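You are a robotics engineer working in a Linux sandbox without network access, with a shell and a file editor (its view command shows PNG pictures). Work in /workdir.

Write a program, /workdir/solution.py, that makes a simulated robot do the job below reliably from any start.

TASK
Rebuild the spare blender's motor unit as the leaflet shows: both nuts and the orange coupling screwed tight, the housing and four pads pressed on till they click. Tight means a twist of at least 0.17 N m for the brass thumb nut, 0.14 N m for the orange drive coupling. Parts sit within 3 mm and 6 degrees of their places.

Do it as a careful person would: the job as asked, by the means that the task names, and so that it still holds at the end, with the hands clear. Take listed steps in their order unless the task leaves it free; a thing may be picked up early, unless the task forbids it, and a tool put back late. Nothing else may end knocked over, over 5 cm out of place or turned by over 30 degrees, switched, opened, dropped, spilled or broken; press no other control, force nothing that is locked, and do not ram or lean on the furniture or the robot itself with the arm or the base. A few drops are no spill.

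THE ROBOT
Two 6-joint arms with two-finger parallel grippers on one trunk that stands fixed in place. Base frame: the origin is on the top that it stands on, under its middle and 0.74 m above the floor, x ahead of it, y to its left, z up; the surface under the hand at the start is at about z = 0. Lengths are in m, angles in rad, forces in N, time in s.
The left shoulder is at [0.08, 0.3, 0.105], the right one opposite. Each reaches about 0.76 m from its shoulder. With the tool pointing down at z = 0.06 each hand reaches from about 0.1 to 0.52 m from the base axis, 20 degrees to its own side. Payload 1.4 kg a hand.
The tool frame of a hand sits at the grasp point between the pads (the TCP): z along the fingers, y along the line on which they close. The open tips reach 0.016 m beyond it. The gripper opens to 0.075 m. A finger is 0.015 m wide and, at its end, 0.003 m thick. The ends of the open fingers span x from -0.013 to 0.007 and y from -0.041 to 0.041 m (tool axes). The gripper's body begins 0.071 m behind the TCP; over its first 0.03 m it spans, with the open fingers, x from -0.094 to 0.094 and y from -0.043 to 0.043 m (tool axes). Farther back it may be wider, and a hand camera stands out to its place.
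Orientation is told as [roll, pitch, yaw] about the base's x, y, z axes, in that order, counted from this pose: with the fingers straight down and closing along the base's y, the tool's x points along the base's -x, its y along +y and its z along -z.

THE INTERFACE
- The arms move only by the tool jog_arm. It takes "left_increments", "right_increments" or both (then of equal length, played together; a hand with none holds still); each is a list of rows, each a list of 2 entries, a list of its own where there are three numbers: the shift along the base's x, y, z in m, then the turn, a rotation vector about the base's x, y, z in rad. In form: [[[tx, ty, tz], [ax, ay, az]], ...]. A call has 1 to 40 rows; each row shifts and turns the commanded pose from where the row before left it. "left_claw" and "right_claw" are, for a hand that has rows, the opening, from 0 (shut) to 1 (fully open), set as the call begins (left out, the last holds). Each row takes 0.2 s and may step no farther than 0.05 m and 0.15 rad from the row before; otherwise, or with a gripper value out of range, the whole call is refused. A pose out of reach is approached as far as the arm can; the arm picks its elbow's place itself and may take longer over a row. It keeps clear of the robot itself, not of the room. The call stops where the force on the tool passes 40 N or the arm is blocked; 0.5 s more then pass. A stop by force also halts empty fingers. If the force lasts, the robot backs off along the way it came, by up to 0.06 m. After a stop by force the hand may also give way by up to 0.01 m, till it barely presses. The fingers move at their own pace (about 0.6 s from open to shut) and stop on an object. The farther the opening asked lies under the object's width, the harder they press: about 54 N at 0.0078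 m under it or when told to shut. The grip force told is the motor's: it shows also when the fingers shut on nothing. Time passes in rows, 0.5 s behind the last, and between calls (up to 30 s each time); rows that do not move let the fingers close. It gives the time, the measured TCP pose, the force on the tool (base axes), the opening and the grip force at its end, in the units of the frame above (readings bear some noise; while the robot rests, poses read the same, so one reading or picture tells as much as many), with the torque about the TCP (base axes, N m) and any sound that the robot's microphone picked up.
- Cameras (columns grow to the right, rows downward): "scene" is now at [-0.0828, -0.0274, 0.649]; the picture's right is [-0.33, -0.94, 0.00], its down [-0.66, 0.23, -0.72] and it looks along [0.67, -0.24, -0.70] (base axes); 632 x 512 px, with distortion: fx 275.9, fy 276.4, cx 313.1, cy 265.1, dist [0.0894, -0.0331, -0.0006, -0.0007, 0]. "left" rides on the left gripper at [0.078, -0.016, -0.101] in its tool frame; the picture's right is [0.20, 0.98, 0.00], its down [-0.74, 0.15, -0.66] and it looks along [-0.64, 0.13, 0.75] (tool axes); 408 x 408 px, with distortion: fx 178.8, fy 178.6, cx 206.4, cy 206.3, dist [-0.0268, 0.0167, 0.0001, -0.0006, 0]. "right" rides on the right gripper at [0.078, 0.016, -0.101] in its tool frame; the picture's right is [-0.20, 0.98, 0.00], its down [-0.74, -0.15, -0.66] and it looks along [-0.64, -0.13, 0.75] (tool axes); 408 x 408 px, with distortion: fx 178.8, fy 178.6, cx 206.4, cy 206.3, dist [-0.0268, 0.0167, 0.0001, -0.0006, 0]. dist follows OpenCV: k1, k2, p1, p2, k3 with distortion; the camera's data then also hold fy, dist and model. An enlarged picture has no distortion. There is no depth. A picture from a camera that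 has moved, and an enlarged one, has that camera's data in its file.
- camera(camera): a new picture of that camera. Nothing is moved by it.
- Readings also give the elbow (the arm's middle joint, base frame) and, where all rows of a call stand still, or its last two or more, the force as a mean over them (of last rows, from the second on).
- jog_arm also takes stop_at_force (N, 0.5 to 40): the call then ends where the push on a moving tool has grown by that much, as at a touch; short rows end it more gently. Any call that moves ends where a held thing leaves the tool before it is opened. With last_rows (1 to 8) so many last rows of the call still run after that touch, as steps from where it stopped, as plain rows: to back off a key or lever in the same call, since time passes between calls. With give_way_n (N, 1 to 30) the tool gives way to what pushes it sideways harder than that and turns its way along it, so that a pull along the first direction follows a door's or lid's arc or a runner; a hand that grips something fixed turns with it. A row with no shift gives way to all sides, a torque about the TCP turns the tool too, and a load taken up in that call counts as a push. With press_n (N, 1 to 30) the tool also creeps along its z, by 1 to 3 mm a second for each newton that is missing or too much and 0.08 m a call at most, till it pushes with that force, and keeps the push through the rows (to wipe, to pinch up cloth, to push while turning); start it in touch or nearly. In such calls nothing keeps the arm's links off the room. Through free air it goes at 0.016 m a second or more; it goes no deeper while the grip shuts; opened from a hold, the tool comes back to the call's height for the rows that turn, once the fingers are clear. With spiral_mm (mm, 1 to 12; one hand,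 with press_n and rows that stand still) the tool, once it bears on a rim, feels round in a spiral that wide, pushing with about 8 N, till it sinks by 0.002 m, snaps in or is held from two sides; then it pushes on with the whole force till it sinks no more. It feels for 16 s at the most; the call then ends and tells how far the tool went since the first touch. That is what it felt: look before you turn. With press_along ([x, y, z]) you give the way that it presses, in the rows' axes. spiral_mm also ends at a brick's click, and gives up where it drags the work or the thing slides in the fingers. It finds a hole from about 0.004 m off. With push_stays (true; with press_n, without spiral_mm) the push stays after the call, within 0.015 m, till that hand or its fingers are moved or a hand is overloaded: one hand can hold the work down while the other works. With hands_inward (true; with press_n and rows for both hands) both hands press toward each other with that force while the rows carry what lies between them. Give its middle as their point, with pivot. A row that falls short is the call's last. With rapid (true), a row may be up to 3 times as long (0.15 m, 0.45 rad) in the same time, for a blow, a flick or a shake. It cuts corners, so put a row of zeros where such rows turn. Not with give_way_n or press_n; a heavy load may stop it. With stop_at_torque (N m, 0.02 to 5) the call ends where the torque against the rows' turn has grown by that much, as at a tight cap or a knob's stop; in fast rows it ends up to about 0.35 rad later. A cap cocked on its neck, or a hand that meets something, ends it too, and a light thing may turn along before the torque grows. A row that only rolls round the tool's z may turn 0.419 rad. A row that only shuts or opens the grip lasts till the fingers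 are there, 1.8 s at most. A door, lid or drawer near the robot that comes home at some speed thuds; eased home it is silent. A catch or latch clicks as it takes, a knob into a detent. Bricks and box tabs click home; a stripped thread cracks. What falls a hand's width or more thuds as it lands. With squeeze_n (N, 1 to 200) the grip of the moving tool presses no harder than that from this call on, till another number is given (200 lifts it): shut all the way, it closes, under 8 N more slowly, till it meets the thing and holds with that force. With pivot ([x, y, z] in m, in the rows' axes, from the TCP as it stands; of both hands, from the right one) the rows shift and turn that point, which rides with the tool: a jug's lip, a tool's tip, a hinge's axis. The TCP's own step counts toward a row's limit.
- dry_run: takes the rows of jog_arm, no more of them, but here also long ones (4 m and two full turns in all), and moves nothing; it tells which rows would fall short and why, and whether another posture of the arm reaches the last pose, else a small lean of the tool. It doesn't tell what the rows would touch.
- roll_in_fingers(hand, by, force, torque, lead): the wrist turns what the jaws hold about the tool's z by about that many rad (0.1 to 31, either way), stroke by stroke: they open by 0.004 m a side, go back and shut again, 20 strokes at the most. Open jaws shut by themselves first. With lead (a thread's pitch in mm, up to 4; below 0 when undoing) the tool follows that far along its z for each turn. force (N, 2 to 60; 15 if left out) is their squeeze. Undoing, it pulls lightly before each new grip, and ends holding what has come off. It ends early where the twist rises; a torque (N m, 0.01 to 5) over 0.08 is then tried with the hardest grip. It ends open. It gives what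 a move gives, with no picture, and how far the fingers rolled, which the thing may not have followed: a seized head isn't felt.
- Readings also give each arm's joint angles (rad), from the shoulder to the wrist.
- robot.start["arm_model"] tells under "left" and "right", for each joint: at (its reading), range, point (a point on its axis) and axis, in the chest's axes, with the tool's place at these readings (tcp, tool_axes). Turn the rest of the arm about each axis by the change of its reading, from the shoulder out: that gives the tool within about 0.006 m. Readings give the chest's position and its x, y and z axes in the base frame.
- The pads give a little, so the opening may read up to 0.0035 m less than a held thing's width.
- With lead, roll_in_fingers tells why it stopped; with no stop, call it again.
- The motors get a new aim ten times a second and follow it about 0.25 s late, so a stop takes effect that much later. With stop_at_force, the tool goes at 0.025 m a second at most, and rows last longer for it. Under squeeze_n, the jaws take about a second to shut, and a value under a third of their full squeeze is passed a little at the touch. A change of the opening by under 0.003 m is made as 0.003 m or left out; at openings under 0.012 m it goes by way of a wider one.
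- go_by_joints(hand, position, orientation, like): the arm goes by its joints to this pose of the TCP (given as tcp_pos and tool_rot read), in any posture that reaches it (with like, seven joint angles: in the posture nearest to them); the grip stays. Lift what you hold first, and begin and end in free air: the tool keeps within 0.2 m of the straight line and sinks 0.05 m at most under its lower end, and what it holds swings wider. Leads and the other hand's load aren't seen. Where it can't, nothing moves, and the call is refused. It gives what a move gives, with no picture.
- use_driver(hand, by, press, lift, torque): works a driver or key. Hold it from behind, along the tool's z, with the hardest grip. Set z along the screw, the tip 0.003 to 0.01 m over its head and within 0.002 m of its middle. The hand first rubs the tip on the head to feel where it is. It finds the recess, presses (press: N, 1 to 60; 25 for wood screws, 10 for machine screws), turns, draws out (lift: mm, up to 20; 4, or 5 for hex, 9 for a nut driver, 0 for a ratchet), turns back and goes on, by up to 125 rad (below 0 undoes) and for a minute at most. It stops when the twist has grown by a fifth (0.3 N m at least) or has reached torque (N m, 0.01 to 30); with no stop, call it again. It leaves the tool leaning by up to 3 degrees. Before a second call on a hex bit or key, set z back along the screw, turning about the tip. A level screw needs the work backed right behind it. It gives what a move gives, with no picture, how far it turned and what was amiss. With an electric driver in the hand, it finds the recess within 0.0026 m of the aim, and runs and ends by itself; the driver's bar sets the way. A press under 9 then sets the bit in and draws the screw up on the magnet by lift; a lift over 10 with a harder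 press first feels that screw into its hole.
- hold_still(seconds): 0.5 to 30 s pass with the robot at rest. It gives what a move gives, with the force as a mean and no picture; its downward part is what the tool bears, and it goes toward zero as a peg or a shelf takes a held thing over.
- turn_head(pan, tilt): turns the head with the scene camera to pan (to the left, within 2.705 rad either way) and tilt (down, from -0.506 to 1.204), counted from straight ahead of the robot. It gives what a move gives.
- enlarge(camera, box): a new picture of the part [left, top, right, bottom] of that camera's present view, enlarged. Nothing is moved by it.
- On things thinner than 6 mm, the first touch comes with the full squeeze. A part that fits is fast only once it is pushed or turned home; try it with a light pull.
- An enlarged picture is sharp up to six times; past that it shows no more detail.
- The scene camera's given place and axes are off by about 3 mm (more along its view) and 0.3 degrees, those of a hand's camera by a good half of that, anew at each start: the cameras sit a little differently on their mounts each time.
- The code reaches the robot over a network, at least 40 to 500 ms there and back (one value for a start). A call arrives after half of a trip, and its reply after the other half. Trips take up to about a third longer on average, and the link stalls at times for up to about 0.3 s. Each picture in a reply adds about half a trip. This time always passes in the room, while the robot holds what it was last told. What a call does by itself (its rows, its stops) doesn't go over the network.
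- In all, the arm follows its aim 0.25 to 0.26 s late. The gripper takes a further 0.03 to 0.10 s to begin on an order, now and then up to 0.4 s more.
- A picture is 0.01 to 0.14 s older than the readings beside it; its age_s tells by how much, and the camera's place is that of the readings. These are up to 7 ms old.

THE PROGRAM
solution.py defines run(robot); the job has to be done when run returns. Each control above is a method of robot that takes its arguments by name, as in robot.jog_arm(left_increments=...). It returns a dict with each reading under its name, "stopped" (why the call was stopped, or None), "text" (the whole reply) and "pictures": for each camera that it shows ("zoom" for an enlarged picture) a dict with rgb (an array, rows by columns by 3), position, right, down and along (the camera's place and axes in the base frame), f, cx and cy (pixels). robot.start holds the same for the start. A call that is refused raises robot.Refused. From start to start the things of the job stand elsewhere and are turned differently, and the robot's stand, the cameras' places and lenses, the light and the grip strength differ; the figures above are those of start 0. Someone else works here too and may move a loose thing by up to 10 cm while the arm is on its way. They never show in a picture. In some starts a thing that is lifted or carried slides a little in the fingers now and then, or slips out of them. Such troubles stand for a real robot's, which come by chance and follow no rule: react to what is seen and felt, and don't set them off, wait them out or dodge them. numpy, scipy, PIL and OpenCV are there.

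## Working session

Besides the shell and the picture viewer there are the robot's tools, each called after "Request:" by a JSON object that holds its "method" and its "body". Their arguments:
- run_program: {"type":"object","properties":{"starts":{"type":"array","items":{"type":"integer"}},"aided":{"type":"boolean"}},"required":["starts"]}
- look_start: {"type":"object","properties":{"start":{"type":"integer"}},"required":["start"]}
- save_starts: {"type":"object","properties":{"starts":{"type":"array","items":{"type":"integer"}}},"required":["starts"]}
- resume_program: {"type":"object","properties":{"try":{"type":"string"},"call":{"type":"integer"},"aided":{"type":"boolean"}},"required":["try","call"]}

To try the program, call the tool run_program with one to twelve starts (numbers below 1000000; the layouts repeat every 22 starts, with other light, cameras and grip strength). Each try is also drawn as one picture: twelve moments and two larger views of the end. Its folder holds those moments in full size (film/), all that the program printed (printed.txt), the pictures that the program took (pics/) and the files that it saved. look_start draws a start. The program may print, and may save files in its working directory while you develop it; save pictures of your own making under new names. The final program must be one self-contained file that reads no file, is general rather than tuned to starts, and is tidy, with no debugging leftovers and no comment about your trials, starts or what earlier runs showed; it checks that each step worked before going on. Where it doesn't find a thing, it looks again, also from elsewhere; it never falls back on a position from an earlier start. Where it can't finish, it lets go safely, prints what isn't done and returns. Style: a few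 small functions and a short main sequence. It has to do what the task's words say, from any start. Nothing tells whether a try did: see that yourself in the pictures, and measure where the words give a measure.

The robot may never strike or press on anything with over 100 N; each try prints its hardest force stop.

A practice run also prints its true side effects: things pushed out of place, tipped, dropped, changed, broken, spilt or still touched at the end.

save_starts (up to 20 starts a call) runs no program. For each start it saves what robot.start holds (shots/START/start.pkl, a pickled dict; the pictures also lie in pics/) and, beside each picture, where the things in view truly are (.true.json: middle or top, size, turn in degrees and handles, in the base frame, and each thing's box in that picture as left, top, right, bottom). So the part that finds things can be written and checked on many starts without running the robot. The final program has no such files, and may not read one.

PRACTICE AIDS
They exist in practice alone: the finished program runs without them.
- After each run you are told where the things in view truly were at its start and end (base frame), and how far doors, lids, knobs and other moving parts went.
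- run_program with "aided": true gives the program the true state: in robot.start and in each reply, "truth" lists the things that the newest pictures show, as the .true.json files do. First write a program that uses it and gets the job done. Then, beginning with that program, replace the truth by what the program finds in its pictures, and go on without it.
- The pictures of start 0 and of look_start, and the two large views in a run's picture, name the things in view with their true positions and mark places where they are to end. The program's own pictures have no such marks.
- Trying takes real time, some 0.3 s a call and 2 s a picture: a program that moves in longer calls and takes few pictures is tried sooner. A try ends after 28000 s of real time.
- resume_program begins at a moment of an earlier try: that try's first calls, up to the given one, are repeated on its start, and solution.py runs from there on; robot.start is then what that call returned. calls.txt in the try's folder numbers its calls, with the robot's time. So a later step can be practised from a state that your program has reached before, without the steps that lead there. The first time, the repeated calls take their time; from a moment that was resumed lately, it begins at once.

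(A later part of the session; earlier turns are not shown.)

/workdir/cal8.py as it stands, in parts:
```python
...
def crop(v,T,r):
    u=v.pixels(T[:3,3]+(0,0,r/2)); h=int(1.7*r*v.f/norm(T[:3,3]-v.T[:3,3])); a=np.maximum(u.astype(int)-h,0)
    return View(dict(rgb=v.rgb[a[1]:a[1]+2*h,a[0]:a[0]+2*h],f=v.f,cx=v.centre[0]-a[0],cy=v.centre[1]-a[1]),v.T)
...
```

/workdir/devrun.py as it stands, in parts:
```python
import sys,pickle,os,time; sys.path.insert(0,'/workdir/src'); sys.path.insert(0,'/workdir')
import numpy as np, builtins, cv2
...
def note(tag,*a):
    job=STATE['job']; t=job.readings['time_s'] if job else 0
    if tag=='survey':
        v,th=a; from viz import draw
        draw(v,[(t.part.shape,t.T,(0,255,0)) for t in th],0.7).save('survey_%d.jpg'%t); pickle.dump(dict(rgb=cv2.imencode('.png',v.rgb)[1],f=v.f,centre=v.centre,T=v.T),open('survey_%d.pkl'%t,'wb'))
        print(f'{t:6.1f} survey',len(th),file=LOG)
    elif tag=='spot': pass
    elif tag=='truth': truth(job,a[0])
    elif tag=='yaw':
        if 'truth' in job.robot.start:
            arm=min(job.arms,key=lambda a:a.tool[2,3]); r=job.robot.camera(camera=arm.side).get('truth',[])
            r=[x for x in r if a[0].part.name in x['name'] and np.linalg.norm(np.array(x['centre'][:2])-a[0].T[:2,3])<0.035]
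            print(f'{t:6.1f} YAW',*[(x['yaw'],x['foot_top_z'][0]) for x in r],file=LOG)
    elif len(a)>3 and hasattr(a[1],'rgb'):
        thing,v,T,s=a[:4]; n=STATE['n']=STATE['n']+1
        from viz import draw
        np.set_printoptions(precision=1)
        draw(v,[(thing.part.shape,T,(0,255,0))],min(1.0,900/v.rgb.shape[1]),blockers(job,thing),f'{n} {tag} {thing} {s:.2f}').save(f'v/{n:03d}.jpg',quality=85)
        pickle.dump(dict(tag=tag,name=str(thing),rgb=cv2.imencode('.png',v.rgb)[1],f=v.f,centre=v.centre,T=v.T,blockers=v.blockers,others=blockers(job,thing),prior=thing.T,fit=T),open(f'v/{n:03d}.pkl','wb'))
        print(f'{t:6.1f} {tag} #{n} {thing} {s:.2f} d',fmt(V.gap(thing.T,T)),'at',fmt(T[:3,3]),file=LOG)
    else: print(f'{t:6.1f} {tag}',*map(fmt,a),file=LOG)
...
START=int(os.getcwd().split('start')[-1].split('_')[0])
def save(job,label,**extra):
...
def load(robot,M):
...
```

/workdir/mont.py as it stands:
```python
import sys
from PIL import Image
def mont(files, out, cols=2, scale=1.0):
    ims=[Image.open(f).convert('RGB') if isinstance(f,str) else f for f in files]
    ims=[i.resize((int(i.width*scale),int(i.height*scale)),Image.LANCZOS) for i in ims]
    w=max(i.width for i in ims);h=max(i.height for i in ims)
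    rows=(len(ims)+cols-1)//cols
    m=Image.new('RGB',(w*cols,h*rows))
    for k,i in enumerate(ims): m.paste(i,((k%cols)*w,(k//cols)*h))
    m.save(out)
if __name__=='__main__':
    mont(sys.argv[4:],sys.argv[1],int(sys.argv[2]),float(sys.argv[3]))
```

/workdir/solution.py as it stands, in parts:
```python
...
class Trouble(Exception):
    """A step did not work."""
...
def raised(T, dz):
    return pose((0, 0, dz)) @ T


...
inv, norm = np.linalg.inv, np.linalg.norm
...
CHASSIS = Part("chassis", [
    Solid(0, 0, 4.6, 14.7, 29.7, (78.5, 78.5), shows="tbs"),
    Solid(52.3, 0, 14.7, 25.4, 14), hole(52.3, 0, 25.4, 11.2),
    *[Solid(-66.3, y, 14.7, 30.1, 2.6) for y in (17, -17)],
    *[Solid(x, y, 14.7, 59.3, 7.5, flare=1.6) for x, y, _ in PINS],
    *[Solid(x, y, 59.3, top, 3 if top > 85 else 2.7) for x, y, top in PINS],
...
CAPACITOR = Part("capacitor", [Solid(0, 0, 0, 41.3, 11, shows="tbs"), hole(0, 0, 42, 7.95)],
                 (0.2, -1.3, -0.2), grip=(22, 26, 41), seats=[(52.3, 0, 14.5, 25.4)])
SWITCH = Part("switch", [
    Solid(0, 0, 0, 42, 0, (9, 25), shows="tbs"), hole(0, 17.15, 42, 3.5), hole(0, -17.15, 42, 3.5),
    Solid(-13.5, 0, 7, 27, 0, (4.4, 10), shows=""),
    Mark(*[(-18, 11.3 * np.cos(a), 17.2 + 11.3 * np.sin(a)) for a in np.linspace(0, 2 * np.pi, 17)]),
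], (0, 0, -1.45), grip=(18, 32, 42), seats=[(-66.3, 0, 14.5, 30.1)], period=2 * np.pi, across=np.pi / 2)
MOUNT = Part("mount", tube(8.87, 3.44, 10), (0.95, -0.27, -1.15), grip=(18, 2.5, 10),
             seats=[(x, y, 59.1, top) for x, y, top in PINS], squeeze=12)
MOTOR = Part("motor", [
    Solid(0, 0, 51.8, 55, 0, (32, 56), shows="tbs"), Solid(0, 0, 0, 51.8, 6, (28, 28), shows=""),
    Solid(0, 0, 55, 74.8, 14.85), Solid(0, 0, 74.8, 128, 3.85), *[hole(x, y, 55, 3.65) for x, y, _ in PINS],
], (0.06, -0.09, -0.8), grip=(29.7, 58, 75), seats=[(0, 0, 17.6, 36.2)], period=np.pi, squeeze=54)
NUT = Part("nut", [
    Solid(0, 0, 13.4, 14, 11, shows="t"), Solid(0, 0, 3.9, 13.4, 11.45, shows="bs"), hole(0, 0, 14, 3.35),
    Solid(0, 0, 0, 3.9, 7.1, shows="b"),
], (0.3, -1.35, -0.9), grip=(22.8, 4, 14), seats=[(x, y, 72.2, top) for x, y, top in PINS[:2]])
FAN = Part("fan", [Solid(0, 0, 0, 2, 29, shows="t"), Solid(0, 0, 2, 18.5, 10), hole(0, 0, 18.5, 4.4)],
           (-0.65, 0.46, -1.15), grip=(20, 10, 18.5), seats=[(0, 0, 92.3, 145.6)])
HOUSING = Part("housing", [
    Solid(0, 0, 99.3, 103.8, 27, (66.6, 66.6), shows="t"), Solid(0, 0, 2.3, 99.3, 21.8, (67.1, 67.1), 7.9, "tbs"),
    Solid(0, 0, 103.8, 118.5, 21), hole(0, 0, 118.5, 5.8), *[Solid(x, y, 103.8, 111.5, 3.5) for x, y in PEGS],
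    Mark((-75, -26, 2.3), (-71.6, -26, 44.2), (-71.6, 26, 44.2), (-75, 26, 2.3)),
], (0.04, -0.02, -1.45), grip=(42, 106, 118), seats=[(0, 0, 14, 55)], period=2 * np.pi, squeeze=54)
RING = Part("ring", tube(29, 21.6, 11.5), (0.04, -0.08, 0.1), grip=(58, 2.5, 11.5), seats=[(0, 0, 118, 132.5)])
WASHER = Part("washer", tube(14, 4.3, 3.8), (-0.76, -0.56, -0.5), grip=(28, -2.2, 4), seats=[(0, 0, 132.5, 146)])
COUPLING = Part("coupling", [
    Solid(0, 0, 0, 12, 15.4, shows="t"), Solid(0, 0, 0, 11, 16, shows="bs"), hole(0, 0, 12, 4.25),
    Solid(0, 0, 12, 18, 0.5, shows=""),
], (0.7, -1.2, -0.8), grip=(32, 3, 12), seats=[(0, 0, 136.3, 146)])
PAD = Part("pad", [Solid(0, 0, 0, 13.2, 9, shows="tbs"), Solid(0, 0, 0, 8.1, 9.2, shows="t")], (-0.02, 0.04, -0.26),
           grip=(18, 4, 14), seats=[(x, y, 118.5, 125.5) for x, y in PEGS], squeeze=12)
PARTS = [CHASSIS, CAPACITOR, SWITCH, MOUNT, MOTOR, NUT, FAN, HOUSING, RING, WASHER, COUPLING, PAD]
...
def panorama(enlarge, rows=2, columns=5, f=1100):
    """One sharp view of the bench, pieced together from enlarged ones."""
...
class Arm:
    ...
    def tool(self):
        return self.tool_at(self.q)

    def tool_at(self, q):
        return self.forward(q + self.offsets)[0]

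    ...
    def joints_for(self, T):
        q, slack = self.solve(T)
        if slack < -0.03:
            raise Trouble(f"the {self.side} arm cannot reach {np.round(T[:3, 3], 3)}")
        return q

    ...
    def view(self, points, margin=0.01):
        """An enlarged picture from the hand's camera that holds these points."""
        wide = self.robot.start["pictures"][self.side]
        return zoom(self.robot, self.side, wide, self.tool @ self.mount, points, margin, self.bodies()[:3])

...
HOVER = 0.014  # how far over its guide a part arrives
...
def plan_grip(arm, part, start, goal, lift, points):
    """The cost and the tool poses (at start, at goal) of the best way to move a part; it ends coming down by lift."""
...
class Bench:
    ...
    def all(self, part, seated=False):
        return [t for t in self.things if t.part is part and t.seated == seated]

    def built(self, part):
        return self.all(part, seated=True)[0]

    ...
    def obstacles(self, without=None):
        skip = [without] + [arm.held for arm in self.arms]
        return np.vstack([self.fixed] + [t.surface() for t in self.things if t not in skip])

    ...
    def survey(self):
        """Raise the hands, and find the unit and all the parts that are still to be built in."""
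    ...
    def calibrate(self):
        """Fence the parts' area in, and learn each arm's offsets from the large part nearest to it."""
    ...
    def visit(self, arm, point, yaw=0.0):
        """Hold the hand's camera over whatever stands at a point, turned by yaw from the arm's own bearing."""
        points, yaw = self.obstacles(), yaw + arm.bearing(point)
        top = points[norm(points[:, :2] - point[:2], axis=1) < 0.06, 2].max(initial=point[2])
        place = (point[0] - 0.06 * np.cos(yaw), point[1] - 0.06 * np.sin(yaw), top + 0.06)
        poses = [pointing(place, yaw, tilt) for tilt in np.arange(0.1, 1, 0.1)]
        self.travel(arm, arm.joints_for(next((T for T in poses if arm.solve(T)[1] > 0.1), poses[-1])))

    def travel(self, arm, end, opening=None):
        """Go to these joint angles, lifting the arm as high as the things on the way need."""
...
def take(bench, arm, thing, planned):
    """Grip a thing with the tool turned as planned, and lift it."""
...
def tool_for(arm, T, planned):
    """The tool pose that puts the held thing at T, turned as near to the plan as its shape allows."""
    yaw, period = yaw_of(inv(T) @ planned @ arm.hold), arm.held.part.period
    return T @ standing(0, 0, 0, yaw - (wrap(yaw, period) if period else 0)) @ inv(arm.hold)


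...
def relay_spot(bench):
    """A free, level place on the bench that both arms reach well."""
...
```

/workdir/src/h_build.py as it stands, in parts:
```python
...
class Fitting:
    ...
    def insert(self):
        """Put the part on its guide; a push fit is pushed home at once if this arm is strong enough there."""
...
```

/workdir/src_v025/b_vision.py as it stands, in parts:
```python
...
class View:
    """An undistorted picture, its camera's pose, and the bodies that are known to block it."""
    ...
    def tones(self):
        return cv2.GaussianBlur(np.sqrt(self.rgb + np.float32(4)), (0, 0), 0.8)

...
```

```bash
cd /workdir
cat devtruth.py viz.py ck.py; cat > dropdata.py <<'E'
import sys,traceback,resource; sys.path.insert(0,'/workdir')
from devrun import *
import h_build as M
from h_build import *
def dump(v,name,**k): pickle.dump(dict(rgb=cv2.imencode('.png',v.rgb)[1],f=v.f,centre=v.centre,T=v.T,blockers=v.blockers,**k),open(name,'wb'))
def drop(b,thing,frac):
    part=thing.part; seat,entry=part.seats[0]; goal=b.built(CHASSIS).T@seat
    lift={MOTOR:0.082,HOUSING:0.14}.get(part,entry+HOVER); pts=b.obstacles(thing)
    cost,pick,place,arm=min(((*plan_grip(a,part,thing.T,goal,lift,pts),a) for a in b.arms),key=lambda p:p[0])
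    if cost>5:
        goal,lift=relay_spot(b),0.05
        cost,pick,place,arm=min(((*plan_grip(a,part,thing.T,goal,lift,pts),a) for a in b.arms),key=lambda p:p[0])
    take(b,arm,thing,pick)
    play=arm.play
    def cut(path,**k):
        del arm.play
        qs=[arm.q,*path]; fine=np.vstack([np.linspace(a,c,5)[1:] for a,c in zip(qs,qs[1:])])
        P=np.array([arm.tool_at(q)[:3,3] for q in fine]); s=np.r_[0,np.cumsum(norm(np.diff(P,axis=0),axis=1))]
        n=max(1,np.searchsorted(s,0.02+frac*(s[-1]-0.02))); play(fine[:n+1][::-2][::-1])
        note('DROP',thing,(arm.tool@arm.hold)[:3,3]); thing.lost=(arm.tool@arm.hold); arm.held=None
        play(fine[n:n+5:2],opening=part.width+0.012); raise Trouble('dropped')
    arm.play=cut
    try: b.travel(arm,arm.joints_for(tool_for(arm,raised(goal,lift),place)))
    except Trouble: pass
    b.things.remove(thing); arm.play([arm.q-(0,0.15,0,0,0,0)])
def run(robot):
    robot,b,label=load(robot,M)
    try:
        b=STATE['job']=Bench(robot); b.survey(); b.calibrate(); rng=np.random.default_rng(START); lost=[]
        for part in [NUT,NUT,MOUNT,CAPACITOR,SWITCH,FAN,MOTOR,PAD,PAD,COUPLING,WASHER,RING]:
            try:
                th=b.all(part)[rng.integers(len(b.all(part)))]; drop(b,th,rng.uniform()**2*0.8); lost.append((part.name,th.lost))
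            except Trouble as t: note('TROUBLE',str(t))
        b.survey(); tr=robot.camera(camera='scene')['truth']
        dump(panorama(b.scene),'pano.pkl',truth=tr,lost=lost)
        for t in tr: note('TRUE',t['name'],str([t['centre'],t['foot_top_z'],t['yaw'],t['tilt']]))
        save(b,'dropped')
        for i,t in enumerate(tr):
            if t['tilt']>10 and t['centre'][2]>-0.01 and any(p.name in t['name'] for p in PARTS):
                c=np.array(t['centre']); arm=min(b.arms,key=lambda a:abs(norm(c[:2]-a.base[:2])-0.33))
                try:
                    b.visit(arm,c+(0,0,0.03)); dump(arm.view(c[None],0.085),f'near{i}.pkl',truth=t)
                except Trouble as e: note('TROUBLE',str(e))
        note('DONE')
    except Exception: note('CRASH',traceback.format_exc())
E
cp dropdata.py solution.py
```

```text
import sys,pickle,json,glob; sys.path.insert(0,'/workdir/src')
import numpy as np
def truths(k):
    T=[]
    for f in glob.glob(f'/workdir/shots/{k}/pics/*.true.json'):
        j=json.load(open(f))
        for t in (j if isinstance(j,list) else j['things']):
            if not any(u['name']==t['name'] and np.allclose(u['centre'],t['centre'],atol=0.004) for u in T): T.append(t)
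    return T
def things_of(T,M):
    K={'chassis':M.CHASSIS,'block':M.SWITCH,'capacitor':M.CAPACITOR,'mount':M.MOUNT,'motor':M.MOTOR,'fan':M.FAN,'ring':M.RING,'washer':M.WASHER,'nut':M.NUT,'housing':M.HOUSING,'pad':M.PAD,'coupling':M.COUPLING}
    out=[]
    for t in T:
        p=K[t['name'].split()[-1]]; X=M.standing(*t['centre'][:2],t['foot_top_z'][0],np.radians(t['yaw']+90))
        if p is M.SWITCH: X=X@M.pose((0.0045,0,0))
        out.append(M.Thing(p,X))
    return out
import sys,pickle; sys.path.insert(0,'/workdir/src'); sys.path.insert(0,'/workdir')
from b_vision import *
from PIL import Image
from mont import mont
np.set_printoptions(linewidth=200,suppress=True,precision=2)
def draw(v,items,scale=1.5,others=(),text=''):
    im=cv2.resize(np.clip((v.rgb/255.)**0.6*280,0,255).astype(np.uint8),None,fx=scale,fy=scale,interpolation=cv2.INTER_CUBIC)
    for shape,T,col in items:
        for u in (v.pixels(apply(T,v.outline(shape,T,others)[0]))+0.5)*scale-0.5: cv2.circle(im,(int(round(u[0]*16)),int(round(u[1]*16))),11,col,-1,cv2.LINE_AA,4)
    cv2.putText(im,text,(4,14),0,0.45,(255,255,0))
    return Image.fromarray(im)
def calib(make,d,views,Ts,rounds=8,free=None):
    d=dict(d); free=free or list(d); n=len(free); m=len(views)
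    from scipy.spatial import cKDTree
    for rnd in range(rounds):
        M=make(**d); win=max(2.5,8-1.2*rnd); H=np.zeros((n+6*m,)*2); b=np.zeros(n+6*m); H[:n,:n]=np.eye(n)*0.3; sc=[]
        for i,v in enumerate(views):
            Ts[i],s=fit(v,M,Ts[i],(.01,.01,.05,.05)); T=Ts[i]; sc.append(round(s,2)); eye=(inv(T)@v.T)[:3,3]
            pts=lambda M:np.vstack([e[0] for s in M for e in s.edges(eye)])
            P,D=v.outline(M,T); U,N=v.normals(P,D,T); Q,g=v.edges_near(U,N,win); r=((Q-U)*N).sum(1); A0=pts(M); idx=cKDTree(A0).query(P)[1]
            J=np.zeros((len(P),n+6*m))
            for j,k in enumerate(free):
                for e in(1e-3,-1e-3):
                    A1=pts(make(**{**d,k:d[k]+e}))
                    if A1.shape==A0.shape and abs(A1-A0).max()<2e-5: J[:,j]=((v.pixels(apply(T,A1[idx]))-U)*N).sum(1)/e; break
            for j in range(6): e=np.eye(6)[j]*1e-6; J[:,n+6*i+j]=((v.pixels(apply(T@pose(e[:3],turn(e[3:])),P))-U)*N).sum(1)/1e-6
            w=np.clip((g-0.08)/0.25,0,1)/(1+(r/(0.4*win))**2)**2; H+=J.T@(J*w[:,None]); b+=J.T@(w*r); sl=slice(n+6*i,n+6*i+6); H[sl,sl]+=np.diag([1e4]*3+[400]*3)
        x=np.linalg.solve(H,b)
        for k,t in zip(free,x): d[k]+=t
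        for i in range(m): e=x[n+6*i:n+6*i+6]; Ts[i]=Ts[i]@pose(e[:3],turn(e[3:]))
    sd=np.sqrt(np.diag(inv(H)))[:n]*0.5
    print(' '.join(f'{k}={d[k]:.2f}({s:.2f})' for k,s in zip(free,sd)),sc)
    return d,Ts
import sys,pickle,glob; sys.path.insert(0,'/workdir/src'); sys.path.insert(0,'/workdir')
import builtins; builtins.note=lambda *a:0
import h_build as M
from h_build import *
np.set_printoptions(linewidth=200,suppress=True,precision=1)
class U(pickle.Unpickler):
    def persistent_load(s,n): return getattr(M,n.upper())
def ck(run,i=-1):
    f=sorted(glob.glob(f'/workdir/runs/{run}/ck_*.pkl'),key=lambda f:float(f.split('ck_')[1][:-4]))[i]
    b,start,n,label=U(open(f,'rb')).load(); print(f,n,label); return b
```

Request:
{"method": "run_program", "body": {"starts": [0,1,2,3,6,7], "aided": true}}

```text
start 0: the program ran to its end; ended at 342 s after 192 calls; force stops 0; side effects: none; picture: runs/026_start0/film.png
truly, at the start (base frame, m): blender chassis middle [0.353, -0.216, 0.044], turned -78.0 degrees; speed switch block middle [0.366, 0.033, 0.029], turned -88.0 degrees; yellow capacitor middle [0.368, 0.113, 0.029], turned -88.0 degrees; red rubber mount middle [0.281, 0.18, 0.013], turned -88.0 degrees; red rubber mount middle [0.283, 0.12, 0.013], turned -88.0 degrees; red rubber mount middle [0.285, 0.06, 0.013], turned -88.0 degrees; red rubber mount middle [0.287, 0.0, 0.013], turned -88.0 degrees; blender motor middle [0.47, 0.056, 0.072], turned -88.0 degrees; blue cooling fan middle [0.471, 0.196, 0.018], turned -88.0 degrees; cream seat ring middle [0.312, -0.442, 0.014], turned -92.0 degrees; green washer middle [0.393, -0.604, 0.018], turned -92.0 degrees; brass thumb nut middle [0.365, 0.223, 0.015], turned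 -88.0 degrees; brass thumb nut middle [0.367, 0.168, 0.015], turned -88.0 degrees; cream housing middle [0.442, -0.455, 0.067], turned -92.0 degrees; grey jug pad middle [0.253, -0.395, 0.016], turned -92.0 degrees; grey jug pad middle [0.252, -0.455, 0.016], turned -92.0 degrees
truly, at the end (base frame, m): blender chassis middle [0.353, -0.217, 0.044], turned -78.0 degrees; speed switch block middle [0.406, 0.07, 0.029], turned -96.0 degrees; yellow capacitor middle [0.528, -0.001, 0.019], turned -64.0 degrees; red rubber mount middle [0.281, 0.18, 0.013], turned -88.0 degrees; red rubber mount middle [0.283, 0.12, 0.013], turned -88.0 degrees; red rubber mount middle [0.288, 0.064, 0.013], turned -90.0 degrees; red rubber mount middle [0.287, 0.0, 0.013], turned -88.0 degrees; blender motor middle [0.355, -0.118, 0.047], turned -38.0 degrees; blue cooling fan middle [0.417, 0.159, 0.018], turned -179.0 degrees; cream seat ring middle [0.318, -0.445, 0.014], turned -98.0 degrees; green washer middle [0.411, -0.358, 0.007], turned -56.0 degrees; brass thumb nut middle [0.375, 0.209, 0.015], turned -90.0 degrees; brass thumb nut middle [0.374, 0.166, 0.015], turned -88.0 degrees; cream housing middle [0.442, -0.455, 0.067], turned -92.0 degrees; grey jug pad middle [0.253, -0.395, 0.016], turned -92.0 degrees; grey jug pad middle [0.375, -0.311, 0.008], turned -61.0 degrees

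start 1: the program ran to its end; ended at 350 s after 207 calls; force stops 0; side effects: none; picture: runs/026_start1/film.png
truly, at the start (base frame, m): blender chassis middle [0.348, -0.219, 0.044], turned -97.0 degrees; speed switch block middle [0.36, 0.04, 0.029], turned -90.0 degrees; yellow capacitor middle [0.364, 0.12, 0.029], turned -90.0 degrees; red rubber mount middle [0.279, 0.189, 0.013], turned -90.0 degrees; red rubber mount middle [0.279, 0.129, 0.013], turned -90.0 degrees; red rubber mount middle [0.279, 0.069, 0.013], turned -90.0 degrees; red rubber mount middle [0.28, 0.009, 0.013], turned -90.0 degrees; blender motor middle [0.464, 0.06, 0.072], turned -90.0 degrees; blue cooling fan middle [0.469, 0.2, 0.018], turned -90.0 degrees; cream seat ring middle [0.319, -0.44, 0.014], turned -90.0 degrees; green washer middle [0.404, -0.599, 0.018], turned -90.0 degrees; brass thumb nut middle [0.363, 0.23, 0.015], turned -90.0 degrees; brass thumb nut middle [0.364, 0.175, 0.015], turned -90.0 degrees; cream housing middle [0.449, -0.449, 0.067], turned -90.0 degrees; grey jug pad middle [0.259, -0.395, 0.016], turned -90.0 degrees; grey jug pad middle [0.259, -0.455, 0.016], turned -90.0 degrees
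truly, at the end (base frame, m): blender chassis middle [0.348, -0.219, 0.044], turned -97.0 degrees; speed switch block middle [0.373, 0.053, 0.029], turned -97.0 degrees; yellow capacitor middle [0.393, 0.149, 0.019], turned -46.0 degrees; red rubber mount middle [0.279, 0.189, 0.013], turned -90.0 degrees; red rubber mount middle [0.361, -0.034, 0.008], turned -2.0 degrees; red rubber mount middle [0.279, 0.069, 0.013], turned -90.0 degrees; red rubber mount middle [0.28, 0.009, 0.013], turned -90.0 degrees; blender motor middle [0.441, 0.01, 0.072], turned -91.0 degrees; blue cooling fan middle [0.32, 0.05, 0.018], turned -90.0 degrees; cream seat ring middle [0.379, -0.335, 0.01], turned -6.0 degrees; brass thumb nut middle [0.372, 0.22, 0.015], turned -81.0 degrees; brass thumb nut middle [0.386, -0.11, 0.007], turned -134.0 degrees; cream housing middle [0.449, -0.449, 0.067], turned -90.0 degrees; grey jug pad middle [0.268, -0.396, 0.016], turned -89.0 degrees; grey jug pad middle [0.378, -0.373, 0.016], turned -56.0 degrees; grey jug pad middle [0.259, -0.575, 0.016], turned -90.0 degrees

start 2: the program ran to its end; ended at 335 s after 183 calls; force stops 0; side effects: none; picture: runs/026_start2/film.png
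truly, at the start (base frame, m): blender chassis middle [0.348, 0.065, 0.044], turned -75.0 degrees; speed switch block middle [0.345, 0.25, 0.029], turned -90.0 degrees; yellow capacitor middle [0.35, 0.33, 0.029], turned -90.0 degrees; red rubber mount middle [0.265, 0.4, 0.013], turned -90.0 degrees; red rubber mount middle [0.265, 0.34, 0.013], turned -90.0 degrees; red rubber mount middle [0.265, 0.28, 0.013], turned -90.0 degrees; red rubber mount middle [0.265, 0.22, 0.013], turned -90.0 degrees; blender motor middle [0.45, 0.27, 0.072], turned -90.0 degrees; blue cooling fan middle [0.455, 0.41, 0.018], turned -90.0 degrees; cream seat ring middle [0.306, -0.249, 0.014], turned -87.0 degrees; green washer middle [0.4, -0.404, 0.018], turned -87.0 degrees; brass thumb nut middle [0.35, 0.44, 0.015], turned -90.0 degrees; brass thumb nut middle [0.35, 0.385, 0.015], turned -90.0 degrees; cream housing middle [0.437, -0.251, 0.067], turned -87.0 degrees; grey jug pad middle [0.244, -0.208, 0.016], turned -87.0 degrees; grey jug pad middle [0.247, -0.268, 0.016], turned -87.0 degrees
truly, at the end (base frame, m): blender chassis middle [0.348, 0.065, 0.044], turned -75.0 degrees; speed switch block middle [0.336, 0.281, 0.022], turned 126.0 degrees; yellow capacitor middle [0.401, 0.264, 0.029], turned -110.0 degrees; red rubber mount middle [0.265, 0.4, 0.013], turned -90.0 degrees; red rubber mount middle [0.265, 0.34, 0.013], turned -90.0 degrees; red rubber mount middle [0.265, 0.28, 0.013], turned -90.0 degrees; red rubber mount middle [0.278, 0.215, 0.013], turned -89.0 degrees; blender motor middle [0.45, 0.279, 0.072], turned -94.0 degrees; blue cooling fan middle [0.462, 0.413, 0.018], turned -90.0 degrees; cream seat ring middle [0.261, -0.31, 0.014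], turned -87.0 degrees; green washer middle [0.426, -0.356, 0.01], turned -88.0 degrees; brass thumb nut middle [0.409, 0.241, 0.019], turned -104.0 degrees; brass thumb nut middle [0.367, 0.374, 0.015], turned -94.0 degrees; cream housing middle [0.437, -0.251, 0.067], turned -87.0 degrees; grey jug pad middle [0.244, -0.208, 0.016], turned -87.0 degrees; grey jug pad middle [0.322, -0.192, 0.016], turned -80.0 degrees

start 3: the program ran to its end; ended at 332 s after 199 calls; force stops 0; side effects: none; picture: runs/026_start3/film.png
truly, at the start (base frame, m): blender chassis middle [0.369, -0.218, 0.044], turned -76.0 degrees; speed switch block middle [0.343, 0.037, 0.029], turned -88.0 degrees; yellow capacitor middle [0.345, 0.117, 0.029], turned -88.0 degrees; red rubber mount middle [0.258, 0.184, 0.013], turned -88.0 degrees; red rubber mount middle [0.26, 0.124, 0.013], turned -88.0 degrees; red rubber mount middle [0.262, 0.064, 0.013], turned -88.0 degrees; red rubber mount middle [0.264, 0.004, 0.013], turned -88.0 degrees; blender motor middle [0.447, 0.061, 0.072], turned -88.0 degrees; blue cooling fan middle [0.447, 0.201, 0.018], turned -88.0 degrees; cream seat ring middle [0.317, -0.463, 0.014], turned -97.0 degrees; brass thumb nut middle [0.341, 0.227, 0.015], turned -88.0 degrees; brass thumb nut middle [0.343, 0.172, 0.015], turned -88.0 degrees; cream housing middle [0.445, -0.49, 0.067], turned -97.0 degrees; grey jug pad middle [0.264, -0.41, 0.016], turned -97.0 degrees; grey jug pad middle [0.256, -0.47, 0.016], turned -97.0 degrees; grey jug pad middle [0.248, -0.529, 0.016], turned -97.0 degrees
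truly, at the end (base frame, m): blender chassis middle [0.369, -0.218, 0.044], turned -76.0 degrees; speed switch block middle [0.35, 0.037, 0.029], turned -88.0 degrees; yellow capacitor middle [0.374, 0.145, 0.019], turned -49.0 degrees; red rubber mount middle [0.33, 0.102, 0.013], turned -95.0 degrees; red rubber mount middle [0.26, 0.124, 0.013], turned -88.0 degrees; red rubber mount middle [0.262, 0.064, 0.013], turned -88.0 degrees; red rubber mount middle [0.264, 0.004, 0.013], turned -88.0 degrees; blender motor middle [0.437, 0.051, 0.072], turned -88.0 degrees; blue cooling fan middle [0.454, 0.177, 0.018], turned -87.0 degrees; cream seat ring middle [0.347, -0.415, 0.014], turned -89.0 degrees; green washer middle [0.4, -0.619, 0.01], turned -102.0 degrees; brass thumb nut middle [0.393, 0.038, 0.015], turned -142.0 degrees; brass thumb nut middle [0.345, 0.175, 0.015], turned -88.0 degrees; cream housing middle [0.445, -0.49, 0.067], turned -97.0 degrees; grey jug pad middle [0.304, -0.389, 0.016], turned -88.0 degrees; grey jug pad middle [0.269, -0.465, 0.016], turned -96.0 degrees

start 6: the program ran to its end; ended at 392 s after 194 calls; force stops 0; side effects: none; picture: runs/026_start6/film.png
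truly, at the start (base frame, m): blender chassis middle [0.302, 0.103, 0.044], turned -101.0 degrees; speed switch block middle [0.292, 0.289, 0.029], turned -94.0 degrees; yellow capacitor middle [0.302, 0.368, 0.029], turned -94.0 degrees; red rubber mount middle [0.221, 0.444, 0.013], turned -94.0 degrees; red rubber mount middle [0.217, 0.384, 0.013], turned -94.0 degrees; red rubber mount middle [0.214, 0.324, 0.013], turned -94.0 degrees; red rubber mount middle [0.21, 0.264, 0.013], turned -94.0 degrees; blender motor middle [0.398, 0.302, 0.072], turned -94.0 degrees; blue cooling fan middle [0.412, 0.441, 0.018], turned -94.0 degrees; cream seat ring middle [0.28, -0.176, 0.014], turned -92.0 degrees; green washer middle [0.361, -0.339, 0.018], turned -92.0 degrees; brass thumb nut middle [0.309, 0.478, 0.015], turned -94.0 degrees; brass thumb nut middle [0.305, 0.423, 0.015], turned -94.0 degrees; cream housing middle [0.41, -0.19, 0.067], turned -92.0 degrees; grey jug pad middle [0.222, -0.13, 0.016], turned -92.0 degrees; grey jug pad middle [0.22, -0.19, 0.016], turned -92.0 degrees
truly, at the end (base frame, m): blender chassis middle [0.302, 0.103, 0.044], turned -101.0 degrees; speed switch block middle [0.307, 0.226, 0.029], turned -97.0 degrees; yellow capacitor middle [0.506, 0.106, 0.011], turned 179.0 degrees; red rubber mount middle [0.221, 0.444, 0.013], turned -94.0 degrees; red rubber mount middle [0.217, 0.384, 0.013], turned -94.0 degrees; red rubber mount middle [0.248, 0.311, 0.013], turned -113.0 degrees; red rubber mount middle [0.21, 0.264, 0.013], turned -94.0 degrees; blender motor middle [0.416, 0.301, 0.072], turned -94.0 degrees; blue cooling fan middle [0.588, 0.336, 0.01], turned -134.0 degrees; cream seat ring middle [0.311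, 0.055, 0.026], turned -48.0 degrees; green washer middle [0.379, -0.343, 0.014], turned -93.0 degrees; brass thumb nut middle [0.326, 0.487, 0.015], turned -92.0 degrees; brass thumb nut middle [0.317, 0.43, 0.015], turned -108.0 degrees; cream housing middle [0.41, -0.19, 0.067], turned -92.0 degrees; grey jug pad middle [0.24, -0.114, 0.016], turned -89.0 degrees; grey jug pad middle [0.24, -0.173, 0.016], turned -92.0 degrees

start 7: the program ran to its end; ended at 401 s after 214 calls; force stops 0; side effects: none; picture: runs/026_start7/film.png
truly, at the start (base frame, m): blender chassis middle [0.365, -0.214, 0.044], turned -102.0 degrees; speed switch block middle [0.366, 0.038, 0.029], turned -90.0 degrees; yellow capacitor middle [0.37, 0.118, 0.029], turned -90.0 degrees; red rubber mount middle [0.286, 0.188, 0.013], turned -90.0 degrees; red rubber mount middle [0.285, 0.128, 0.013], turned -90.0 degrees; red rubber mount middle [0.285, 0.068, 0.013], turned -90.0 degrees; red rubber mount middle [0.285, 0.008, 0.013], turned -90.0 degrees; blender motor middle [0.47, 0.058, 0.072], turned -90.0 degrees; blue cooling fan middle [0.476, 0.198, 0.018], turned -90.0 degrees; cream seat ring middle [0.317, -0.433, 0.014], turned -85.0 degrees; green washer middle [0.414, -0.586, 0.018], turned -85.0 degrees; brass thumb nut middle [0.371, 0.228, 0.015], turned -90.0 degrees; brass thumb nut middle [0.37, 0.173, 0.015], turned -90.0 degrees; cream housing middle [0.447, -0.433, 0.067], turned -85.0 degrees; grey jug pad middle [0.253, -0.393, 0.016], turned -85.0 degrees; grey jug pad middle [0.258, -0.453, 0.016], turned -85.0 degrees
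truly, at the end (base frame, m): blender chassis middle [0.365, -0.214, 0.044], turned -102.0 degrees; speed switch block middle [0.347, 0.058, 0.029], turned -119.0 degrees; yellow capacitor middle [0.399, 0.147, 0.019], turned -44.0 degrees; red rubber mount middle [0.286, 0.188, 0.013], turned -90.0 degrees; red rubber mount middle [0.285, 0.128, 0.013], turned -90.0 degrees; red rubber mount middle [0.296, 0.062, 0.013], turned -102.0 degrees; red rubber mount middle [0.285, 0.008, 0.013], turned -90.0 degrees; blender motor middle [0.432, -0.106, 0.064], turned -97.0 degrees; blue cooling fan middle [0.482, 0.198, 0.018], turned -90.0 degrees; green washer middle [0.427, -0.602, 0.014], turned -81.0 degrees; brass thumb nut middle [0.546, 0.029, 0.015], turned 10.0 degrees; brass thumb nut middle [0.448, -0.047, 0.007], turned -141.0 degrees; cream housing middle [0.447, -0.433, 0.067], turned -85.0 degrees; grey jug pad middle [0.263, -0.513, 0.016], turned -86.0 degrees; grey jug pad middle [0.272, -0.54, 0.017], turned 24.0 degrees; orange drive coupling middle [0.337, -0.558, 0.017], turned -85.0 degrees
```

```bash
cd /workdir; for r in runs/026_start*; do echo == $r; grep -E "DROP|TROUBLE|CRASH|CHECKPOINT" $r/log.txt | sed -E 's/^ *[0-9.]+ //; s/  */ /g; s/DROP //' | tr '\n' ';'; echo;  grep TRUE $r/log.txt | grep -v ", 0\]$" | sed -E 's/^ *[0-9.]+ TRUE//'; done
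python - <<'E'
import pickle,cv2,numpy as np,glob,sys
sys.path.insert(0,'/workdir')
from mont import mont
from PIL import Image
ims=[]
for f in sorted(glob.glob('/workdir/runs/026_*/near*.pkl')):
    d=pickle.load(open(f,'rb')); im=cv2.imdecode(d['rgb'],1); cv2.putText(im,f[-22:-4]+' '+d['truth']['name'].split()[-1],(3,14),0,0.5,(255,255,0)); ims.append(Image.fromarray(im))
mont(ims,'/tmp/a.png',5,0.8); print(len(ims))
E
```

```text
== runs/026_start0
nut [379. 207. 62.4];nut [375.6 163.9 77.2];mount [288.3 57.1 47.3];capacitor [434.6 -60.8 112. ];TROUBLE the switch is not where it was;fan [424. 113.2 130.2];motor [447.1 -82. 92.6];pad [ 388.7 -243. 206.2];pad [ 378.7 -312.2 124.4];coupling [ 319.2 -568.7 83.5];washer [ 418.9 -360.6 208.6];ring [ 318.6 -448.8 70.7];CHECKPOINT dropped call 184;TROUBLE the right arm cannot reach [ 0.5 -0. 0.3];
 yellow capacitor [[0.528, -0.001, 0.019], [0.004, 0.034], -64.0, 90]
 blender motor [[0.355, -0.118, 0.047], [-0.014, 0.107], -38.0, 66]
 blue cooling fan [[0.417, 0.159, 0.018], [0.008, 0.027], -179.0, 180]
 green washer [[0.411, -0.358, 0.007], [-0.002, 0.017], -56.0, 23]
== runs/026_start1
nut [ 368.1 -158.1 249.4];nut [359.8 218.6 53.9];mount [384.2 -98. 119.4];capacitor [370.9 119.3 92.4];switch [371.5 41.9 135.2];fan [313.1 42.8 94.7];motor [453.2 11.4 49. ];pad [ 269.8 -394.8 47.8];pad [ 380.1 -370.5 167.6];coupling [ 350.3 -518.3 161.8];washer [ 406.1 -599.6 141.2];ring [ 344.5 -320.2 209.7];CHECKPOINT dropped call 200;
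 yellow capacitor [[0.393, 0.149, 0.019], [0.004, 0.035], -46.0, 90]
 red rubber mount [[0.361, -0.034, 0.008], [-0.003, 0.02], -2.0, 90]
 cream seat ring [[0.379, -0.335, 0.01], [0.0, 0.021], -6.0, 9]
 brass thumb nut [[0.386, -0.11, 0.007], [0.0, 0.014], -134.0, 180]
== runs/026_start2
nut [346.1 377.8 68.9];nut [383.7 252.1 113.6];mount [266.3 217.4 50.1];capacitor [387.4 263.1 116.8];switch [329.1 142.4 142.2];fan [450.5 415.5 122.4];motor [435.4 273.1 48. ];pad [ 363.1 -175.6 156.7];pad [ 315.8 -188.7 105.3];coupling [ 333.4 -363.7 90.1];washer [ 424.1 -364.4 170.8];TROUBLE the ring is not where it was;CHECKPOINT dropped call 179;
 speed switch block [[0.336, 0.281, 0.022], [0.0, 0.044], 126.0, 119]
 brass thumb nut [[0.409, 0.241, 0.019], [0.004, 0.034], -104.0, 90]
== runs/026_start3
nut [344.3 172.1 92.1];nut [404.4 29.3 212.8];mount [324.7 98.9 83.1];capacitor [341.1 118.1 73. ];switch [350. 36.2 131.3];fan [451.5 172.9 187. ];motor [436.6 50.3 50.4];pad [ 268.1 -462.6 48.2];pad [ 302.7 -388.4 70.1];coupling [ 336.3 -547. 162.7];washer [ 392.3 -620.9 148.5];ring [ 348.4 -419.3 152.9];CHECKPOINT dropped call 197;
 yellow capacitor [[0.374, 0.145, 0.019], [0.004, 0.035], -49.0, 90]
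== runs/026_start6
nut [309.1 436.2 117.8];nut [312. 484.3 125.2];mount [241.1 310.6 56.1];capacitor [360.6 86.2 135.4];switch [298.5 215.1 115.6];fan [417.8 313.5 186.7];motor [395.8 294.9 89. ];pad [ 227. -123.9 28.3];pad [ 231.5 -178.8 28.9];coupling [337.3 -41.6 240.9];washer [ 356.2 -349.8 84.5];ring [316.5 48. 174.2];CHECKPOINT dropped call 185;
 yellow capacitor [[0.506, 0.106, 0.011], [-0.002, 0.024], 179.0, 90]
 blue cooling fan [[0.588, 0.336, 0.01], [0.0, 0.019], -134.0, 180]
 cream seat ring [[0.311, 0.055, 0.026], [0.012, 0.04], -48.0, 13]
 green washer [[0.379, -0.343, 0.014], [0.006, 0.022], -93.0, 20]
== runs/026_start7
nut [439.5 -42.2 177. ];nut [424.5 -20.6 214.5];mount [300.6 60.6 53.9];capacitor [379.7 120.7 88.9];switch [ 350.7 -128.1 138.1];fan [484.1 199.8 75.7];motor [ 439.6 -104.6 110.2];pad [ 324.7 -538.7 122.8];pad [ 289.1 -376.5 50.8];coupling [ 344.5 -556.5 116.1];washer [ 423.3 -587.1 110. ];ring [ 328.7 -436.2 152.2];CHECKPOINT dropped call 207;TROUBLE the left arm cannot reach [0.5 0.1 0.3];
 yellow capacitor [[0.399, 0.147, 0.019], [0.004, 0.035], -44.0, 90]
 green washer [[0.427, -0.602, 0.014], [0.006, 0.022], -81.0, 19]
 brass thumb nut [[0.546, 0.029, 0.015], [0.008, 0.022], 10.0, 180]
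 brass thumb nut [[0.448, -0.047, 0.007], [0.0, 0.014], -141.0, 180]
16
```

View /tmp/a.png

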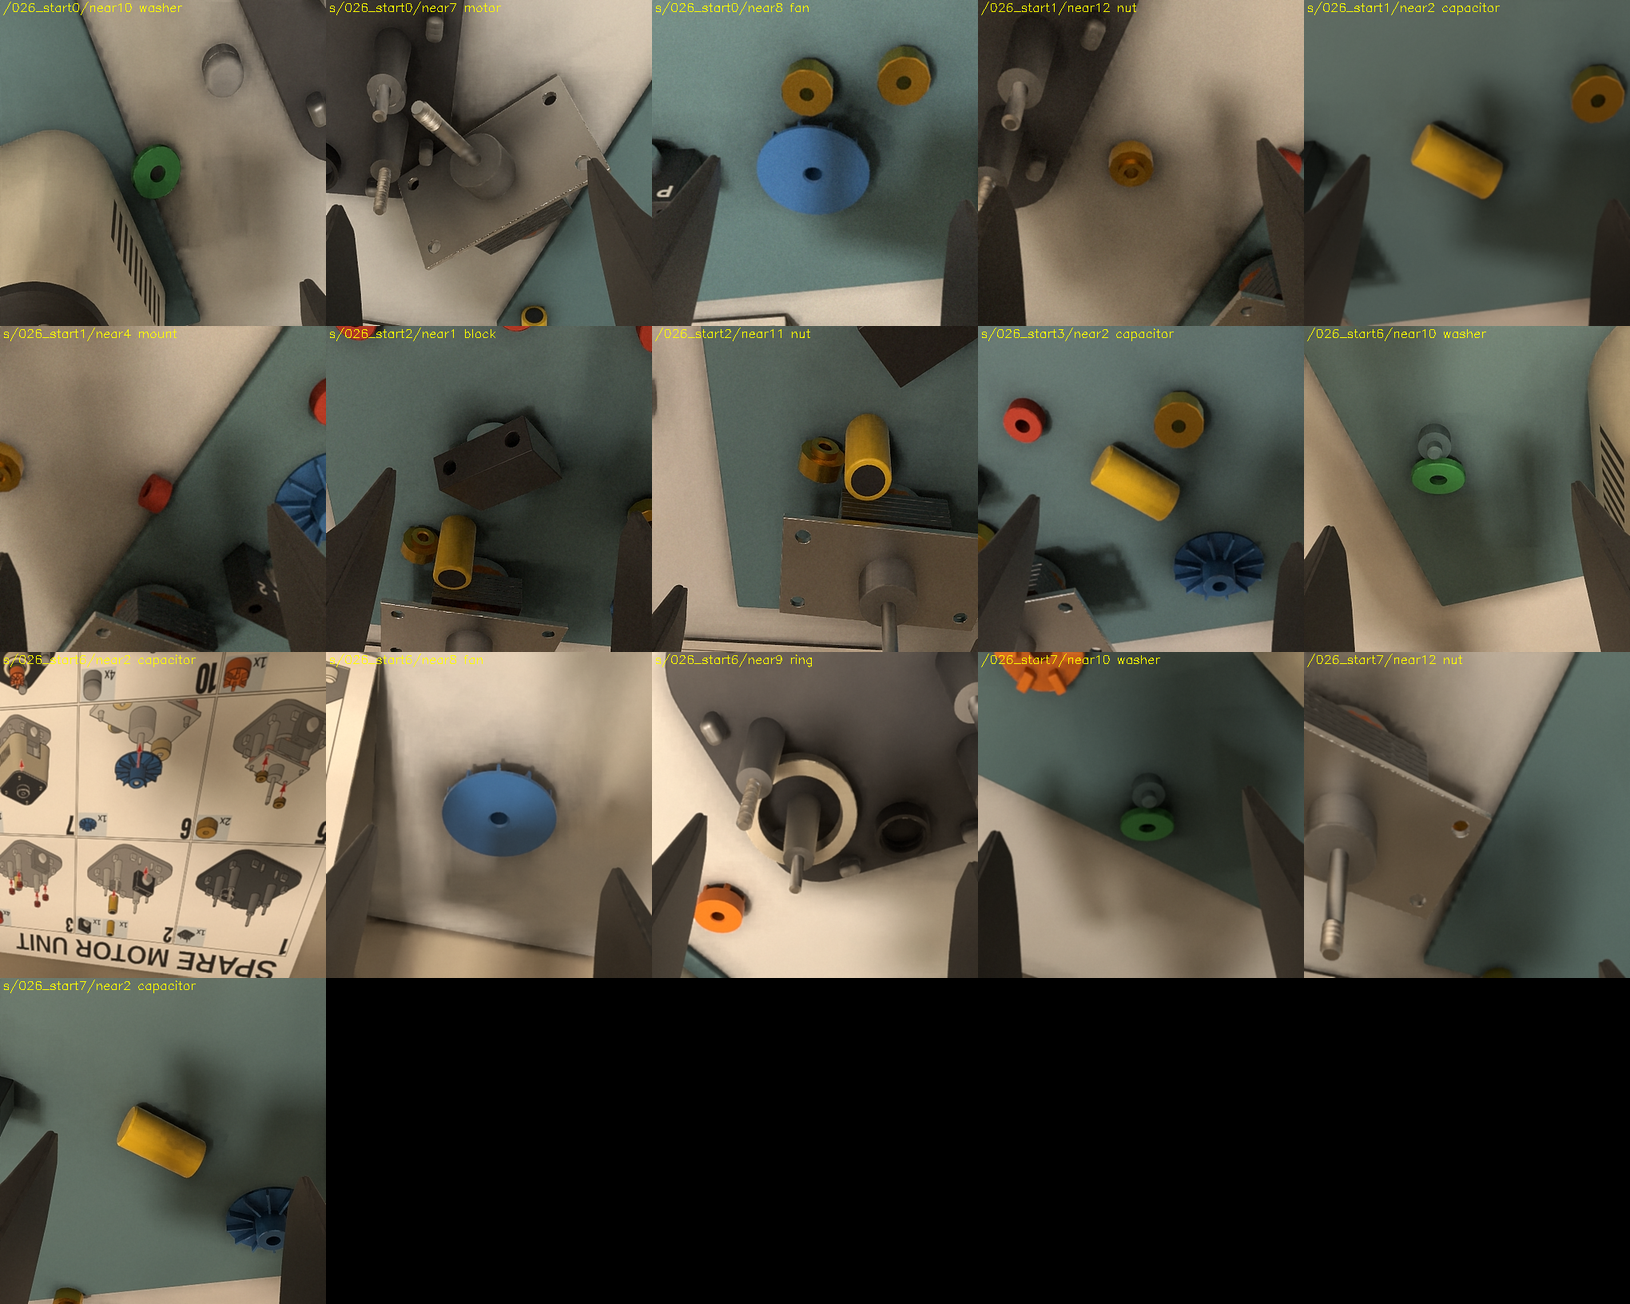

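```bash
cd /workdir; cat > dd.py <<'E'
import sys,pickle,glob; sys.path.insert(0,'/workdir/src'); sys.path.insert(0,'/workdir')
import builtins; builtins.note=lambda *a:0
from h_build import *
from viz import draw
from mont import mont
from PIL import Image
np.set_printoptions(linewidth=200,suppress=True,precision=2)
def lv(f):
    d=pickle.load(open(f,'rb')); v=View(dict(rgb=cv2.imdecode(d['rgb'],1),f=d['f'],cx=d['centre'][0],cy=d['centre'][1]),d['T'],d.get('blockers',[])); return v,d
def first(r): return lv(sorted(glob.glob(f'/workdir/runs/{r}/survey_*.pkl'),key=lambda f:int(f.split('_')[-1][:-4]))[0])[0]
def kind(name):
    n=name.split()[-1]; return SWITCH if n=='block' else [p for p in PARTS if p.name==n][0]
E
python - <<'E'
import sys; sys.path.insert(0,'/workdir')
from dd import *
ims=[]
for r in ('026_start0','026_start2'):
    a=first(r); b,d=lv(f'runs/{r}/pano.pkl'); print(a.rgb.shape,b.rgb.shape,a.centre,b.centre,abs(a.T-b.T).max())
    h,w=np.minimum(a.rgb.shape[:2],b.rgb.shape[:2])
    diff=norm(cv2.GaussianBlur(a.tones[:h,:w]-b.tones[:h,:w],(0,0),2),axis=2)
    ims+=[Image.fromarray(b.rgb).crop((300,100,w-300,h-350)),Image.fromarray(np.clip(diff*80,0,255).astype(np.uint8)).crop((300,100,w-300,h-350))]
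mont(ims,'/tmp/a.png',1,0.6)
E
```

```text
(958, 2388, 3) (958, 2388, 3) [1190.11  413.86] [1190.11  413.86] 3.557784686969434e-05
(961, 2387, 3) (961, 2387, 3) [1191.52  414.73] [1191.52  414.73] 0.0
```

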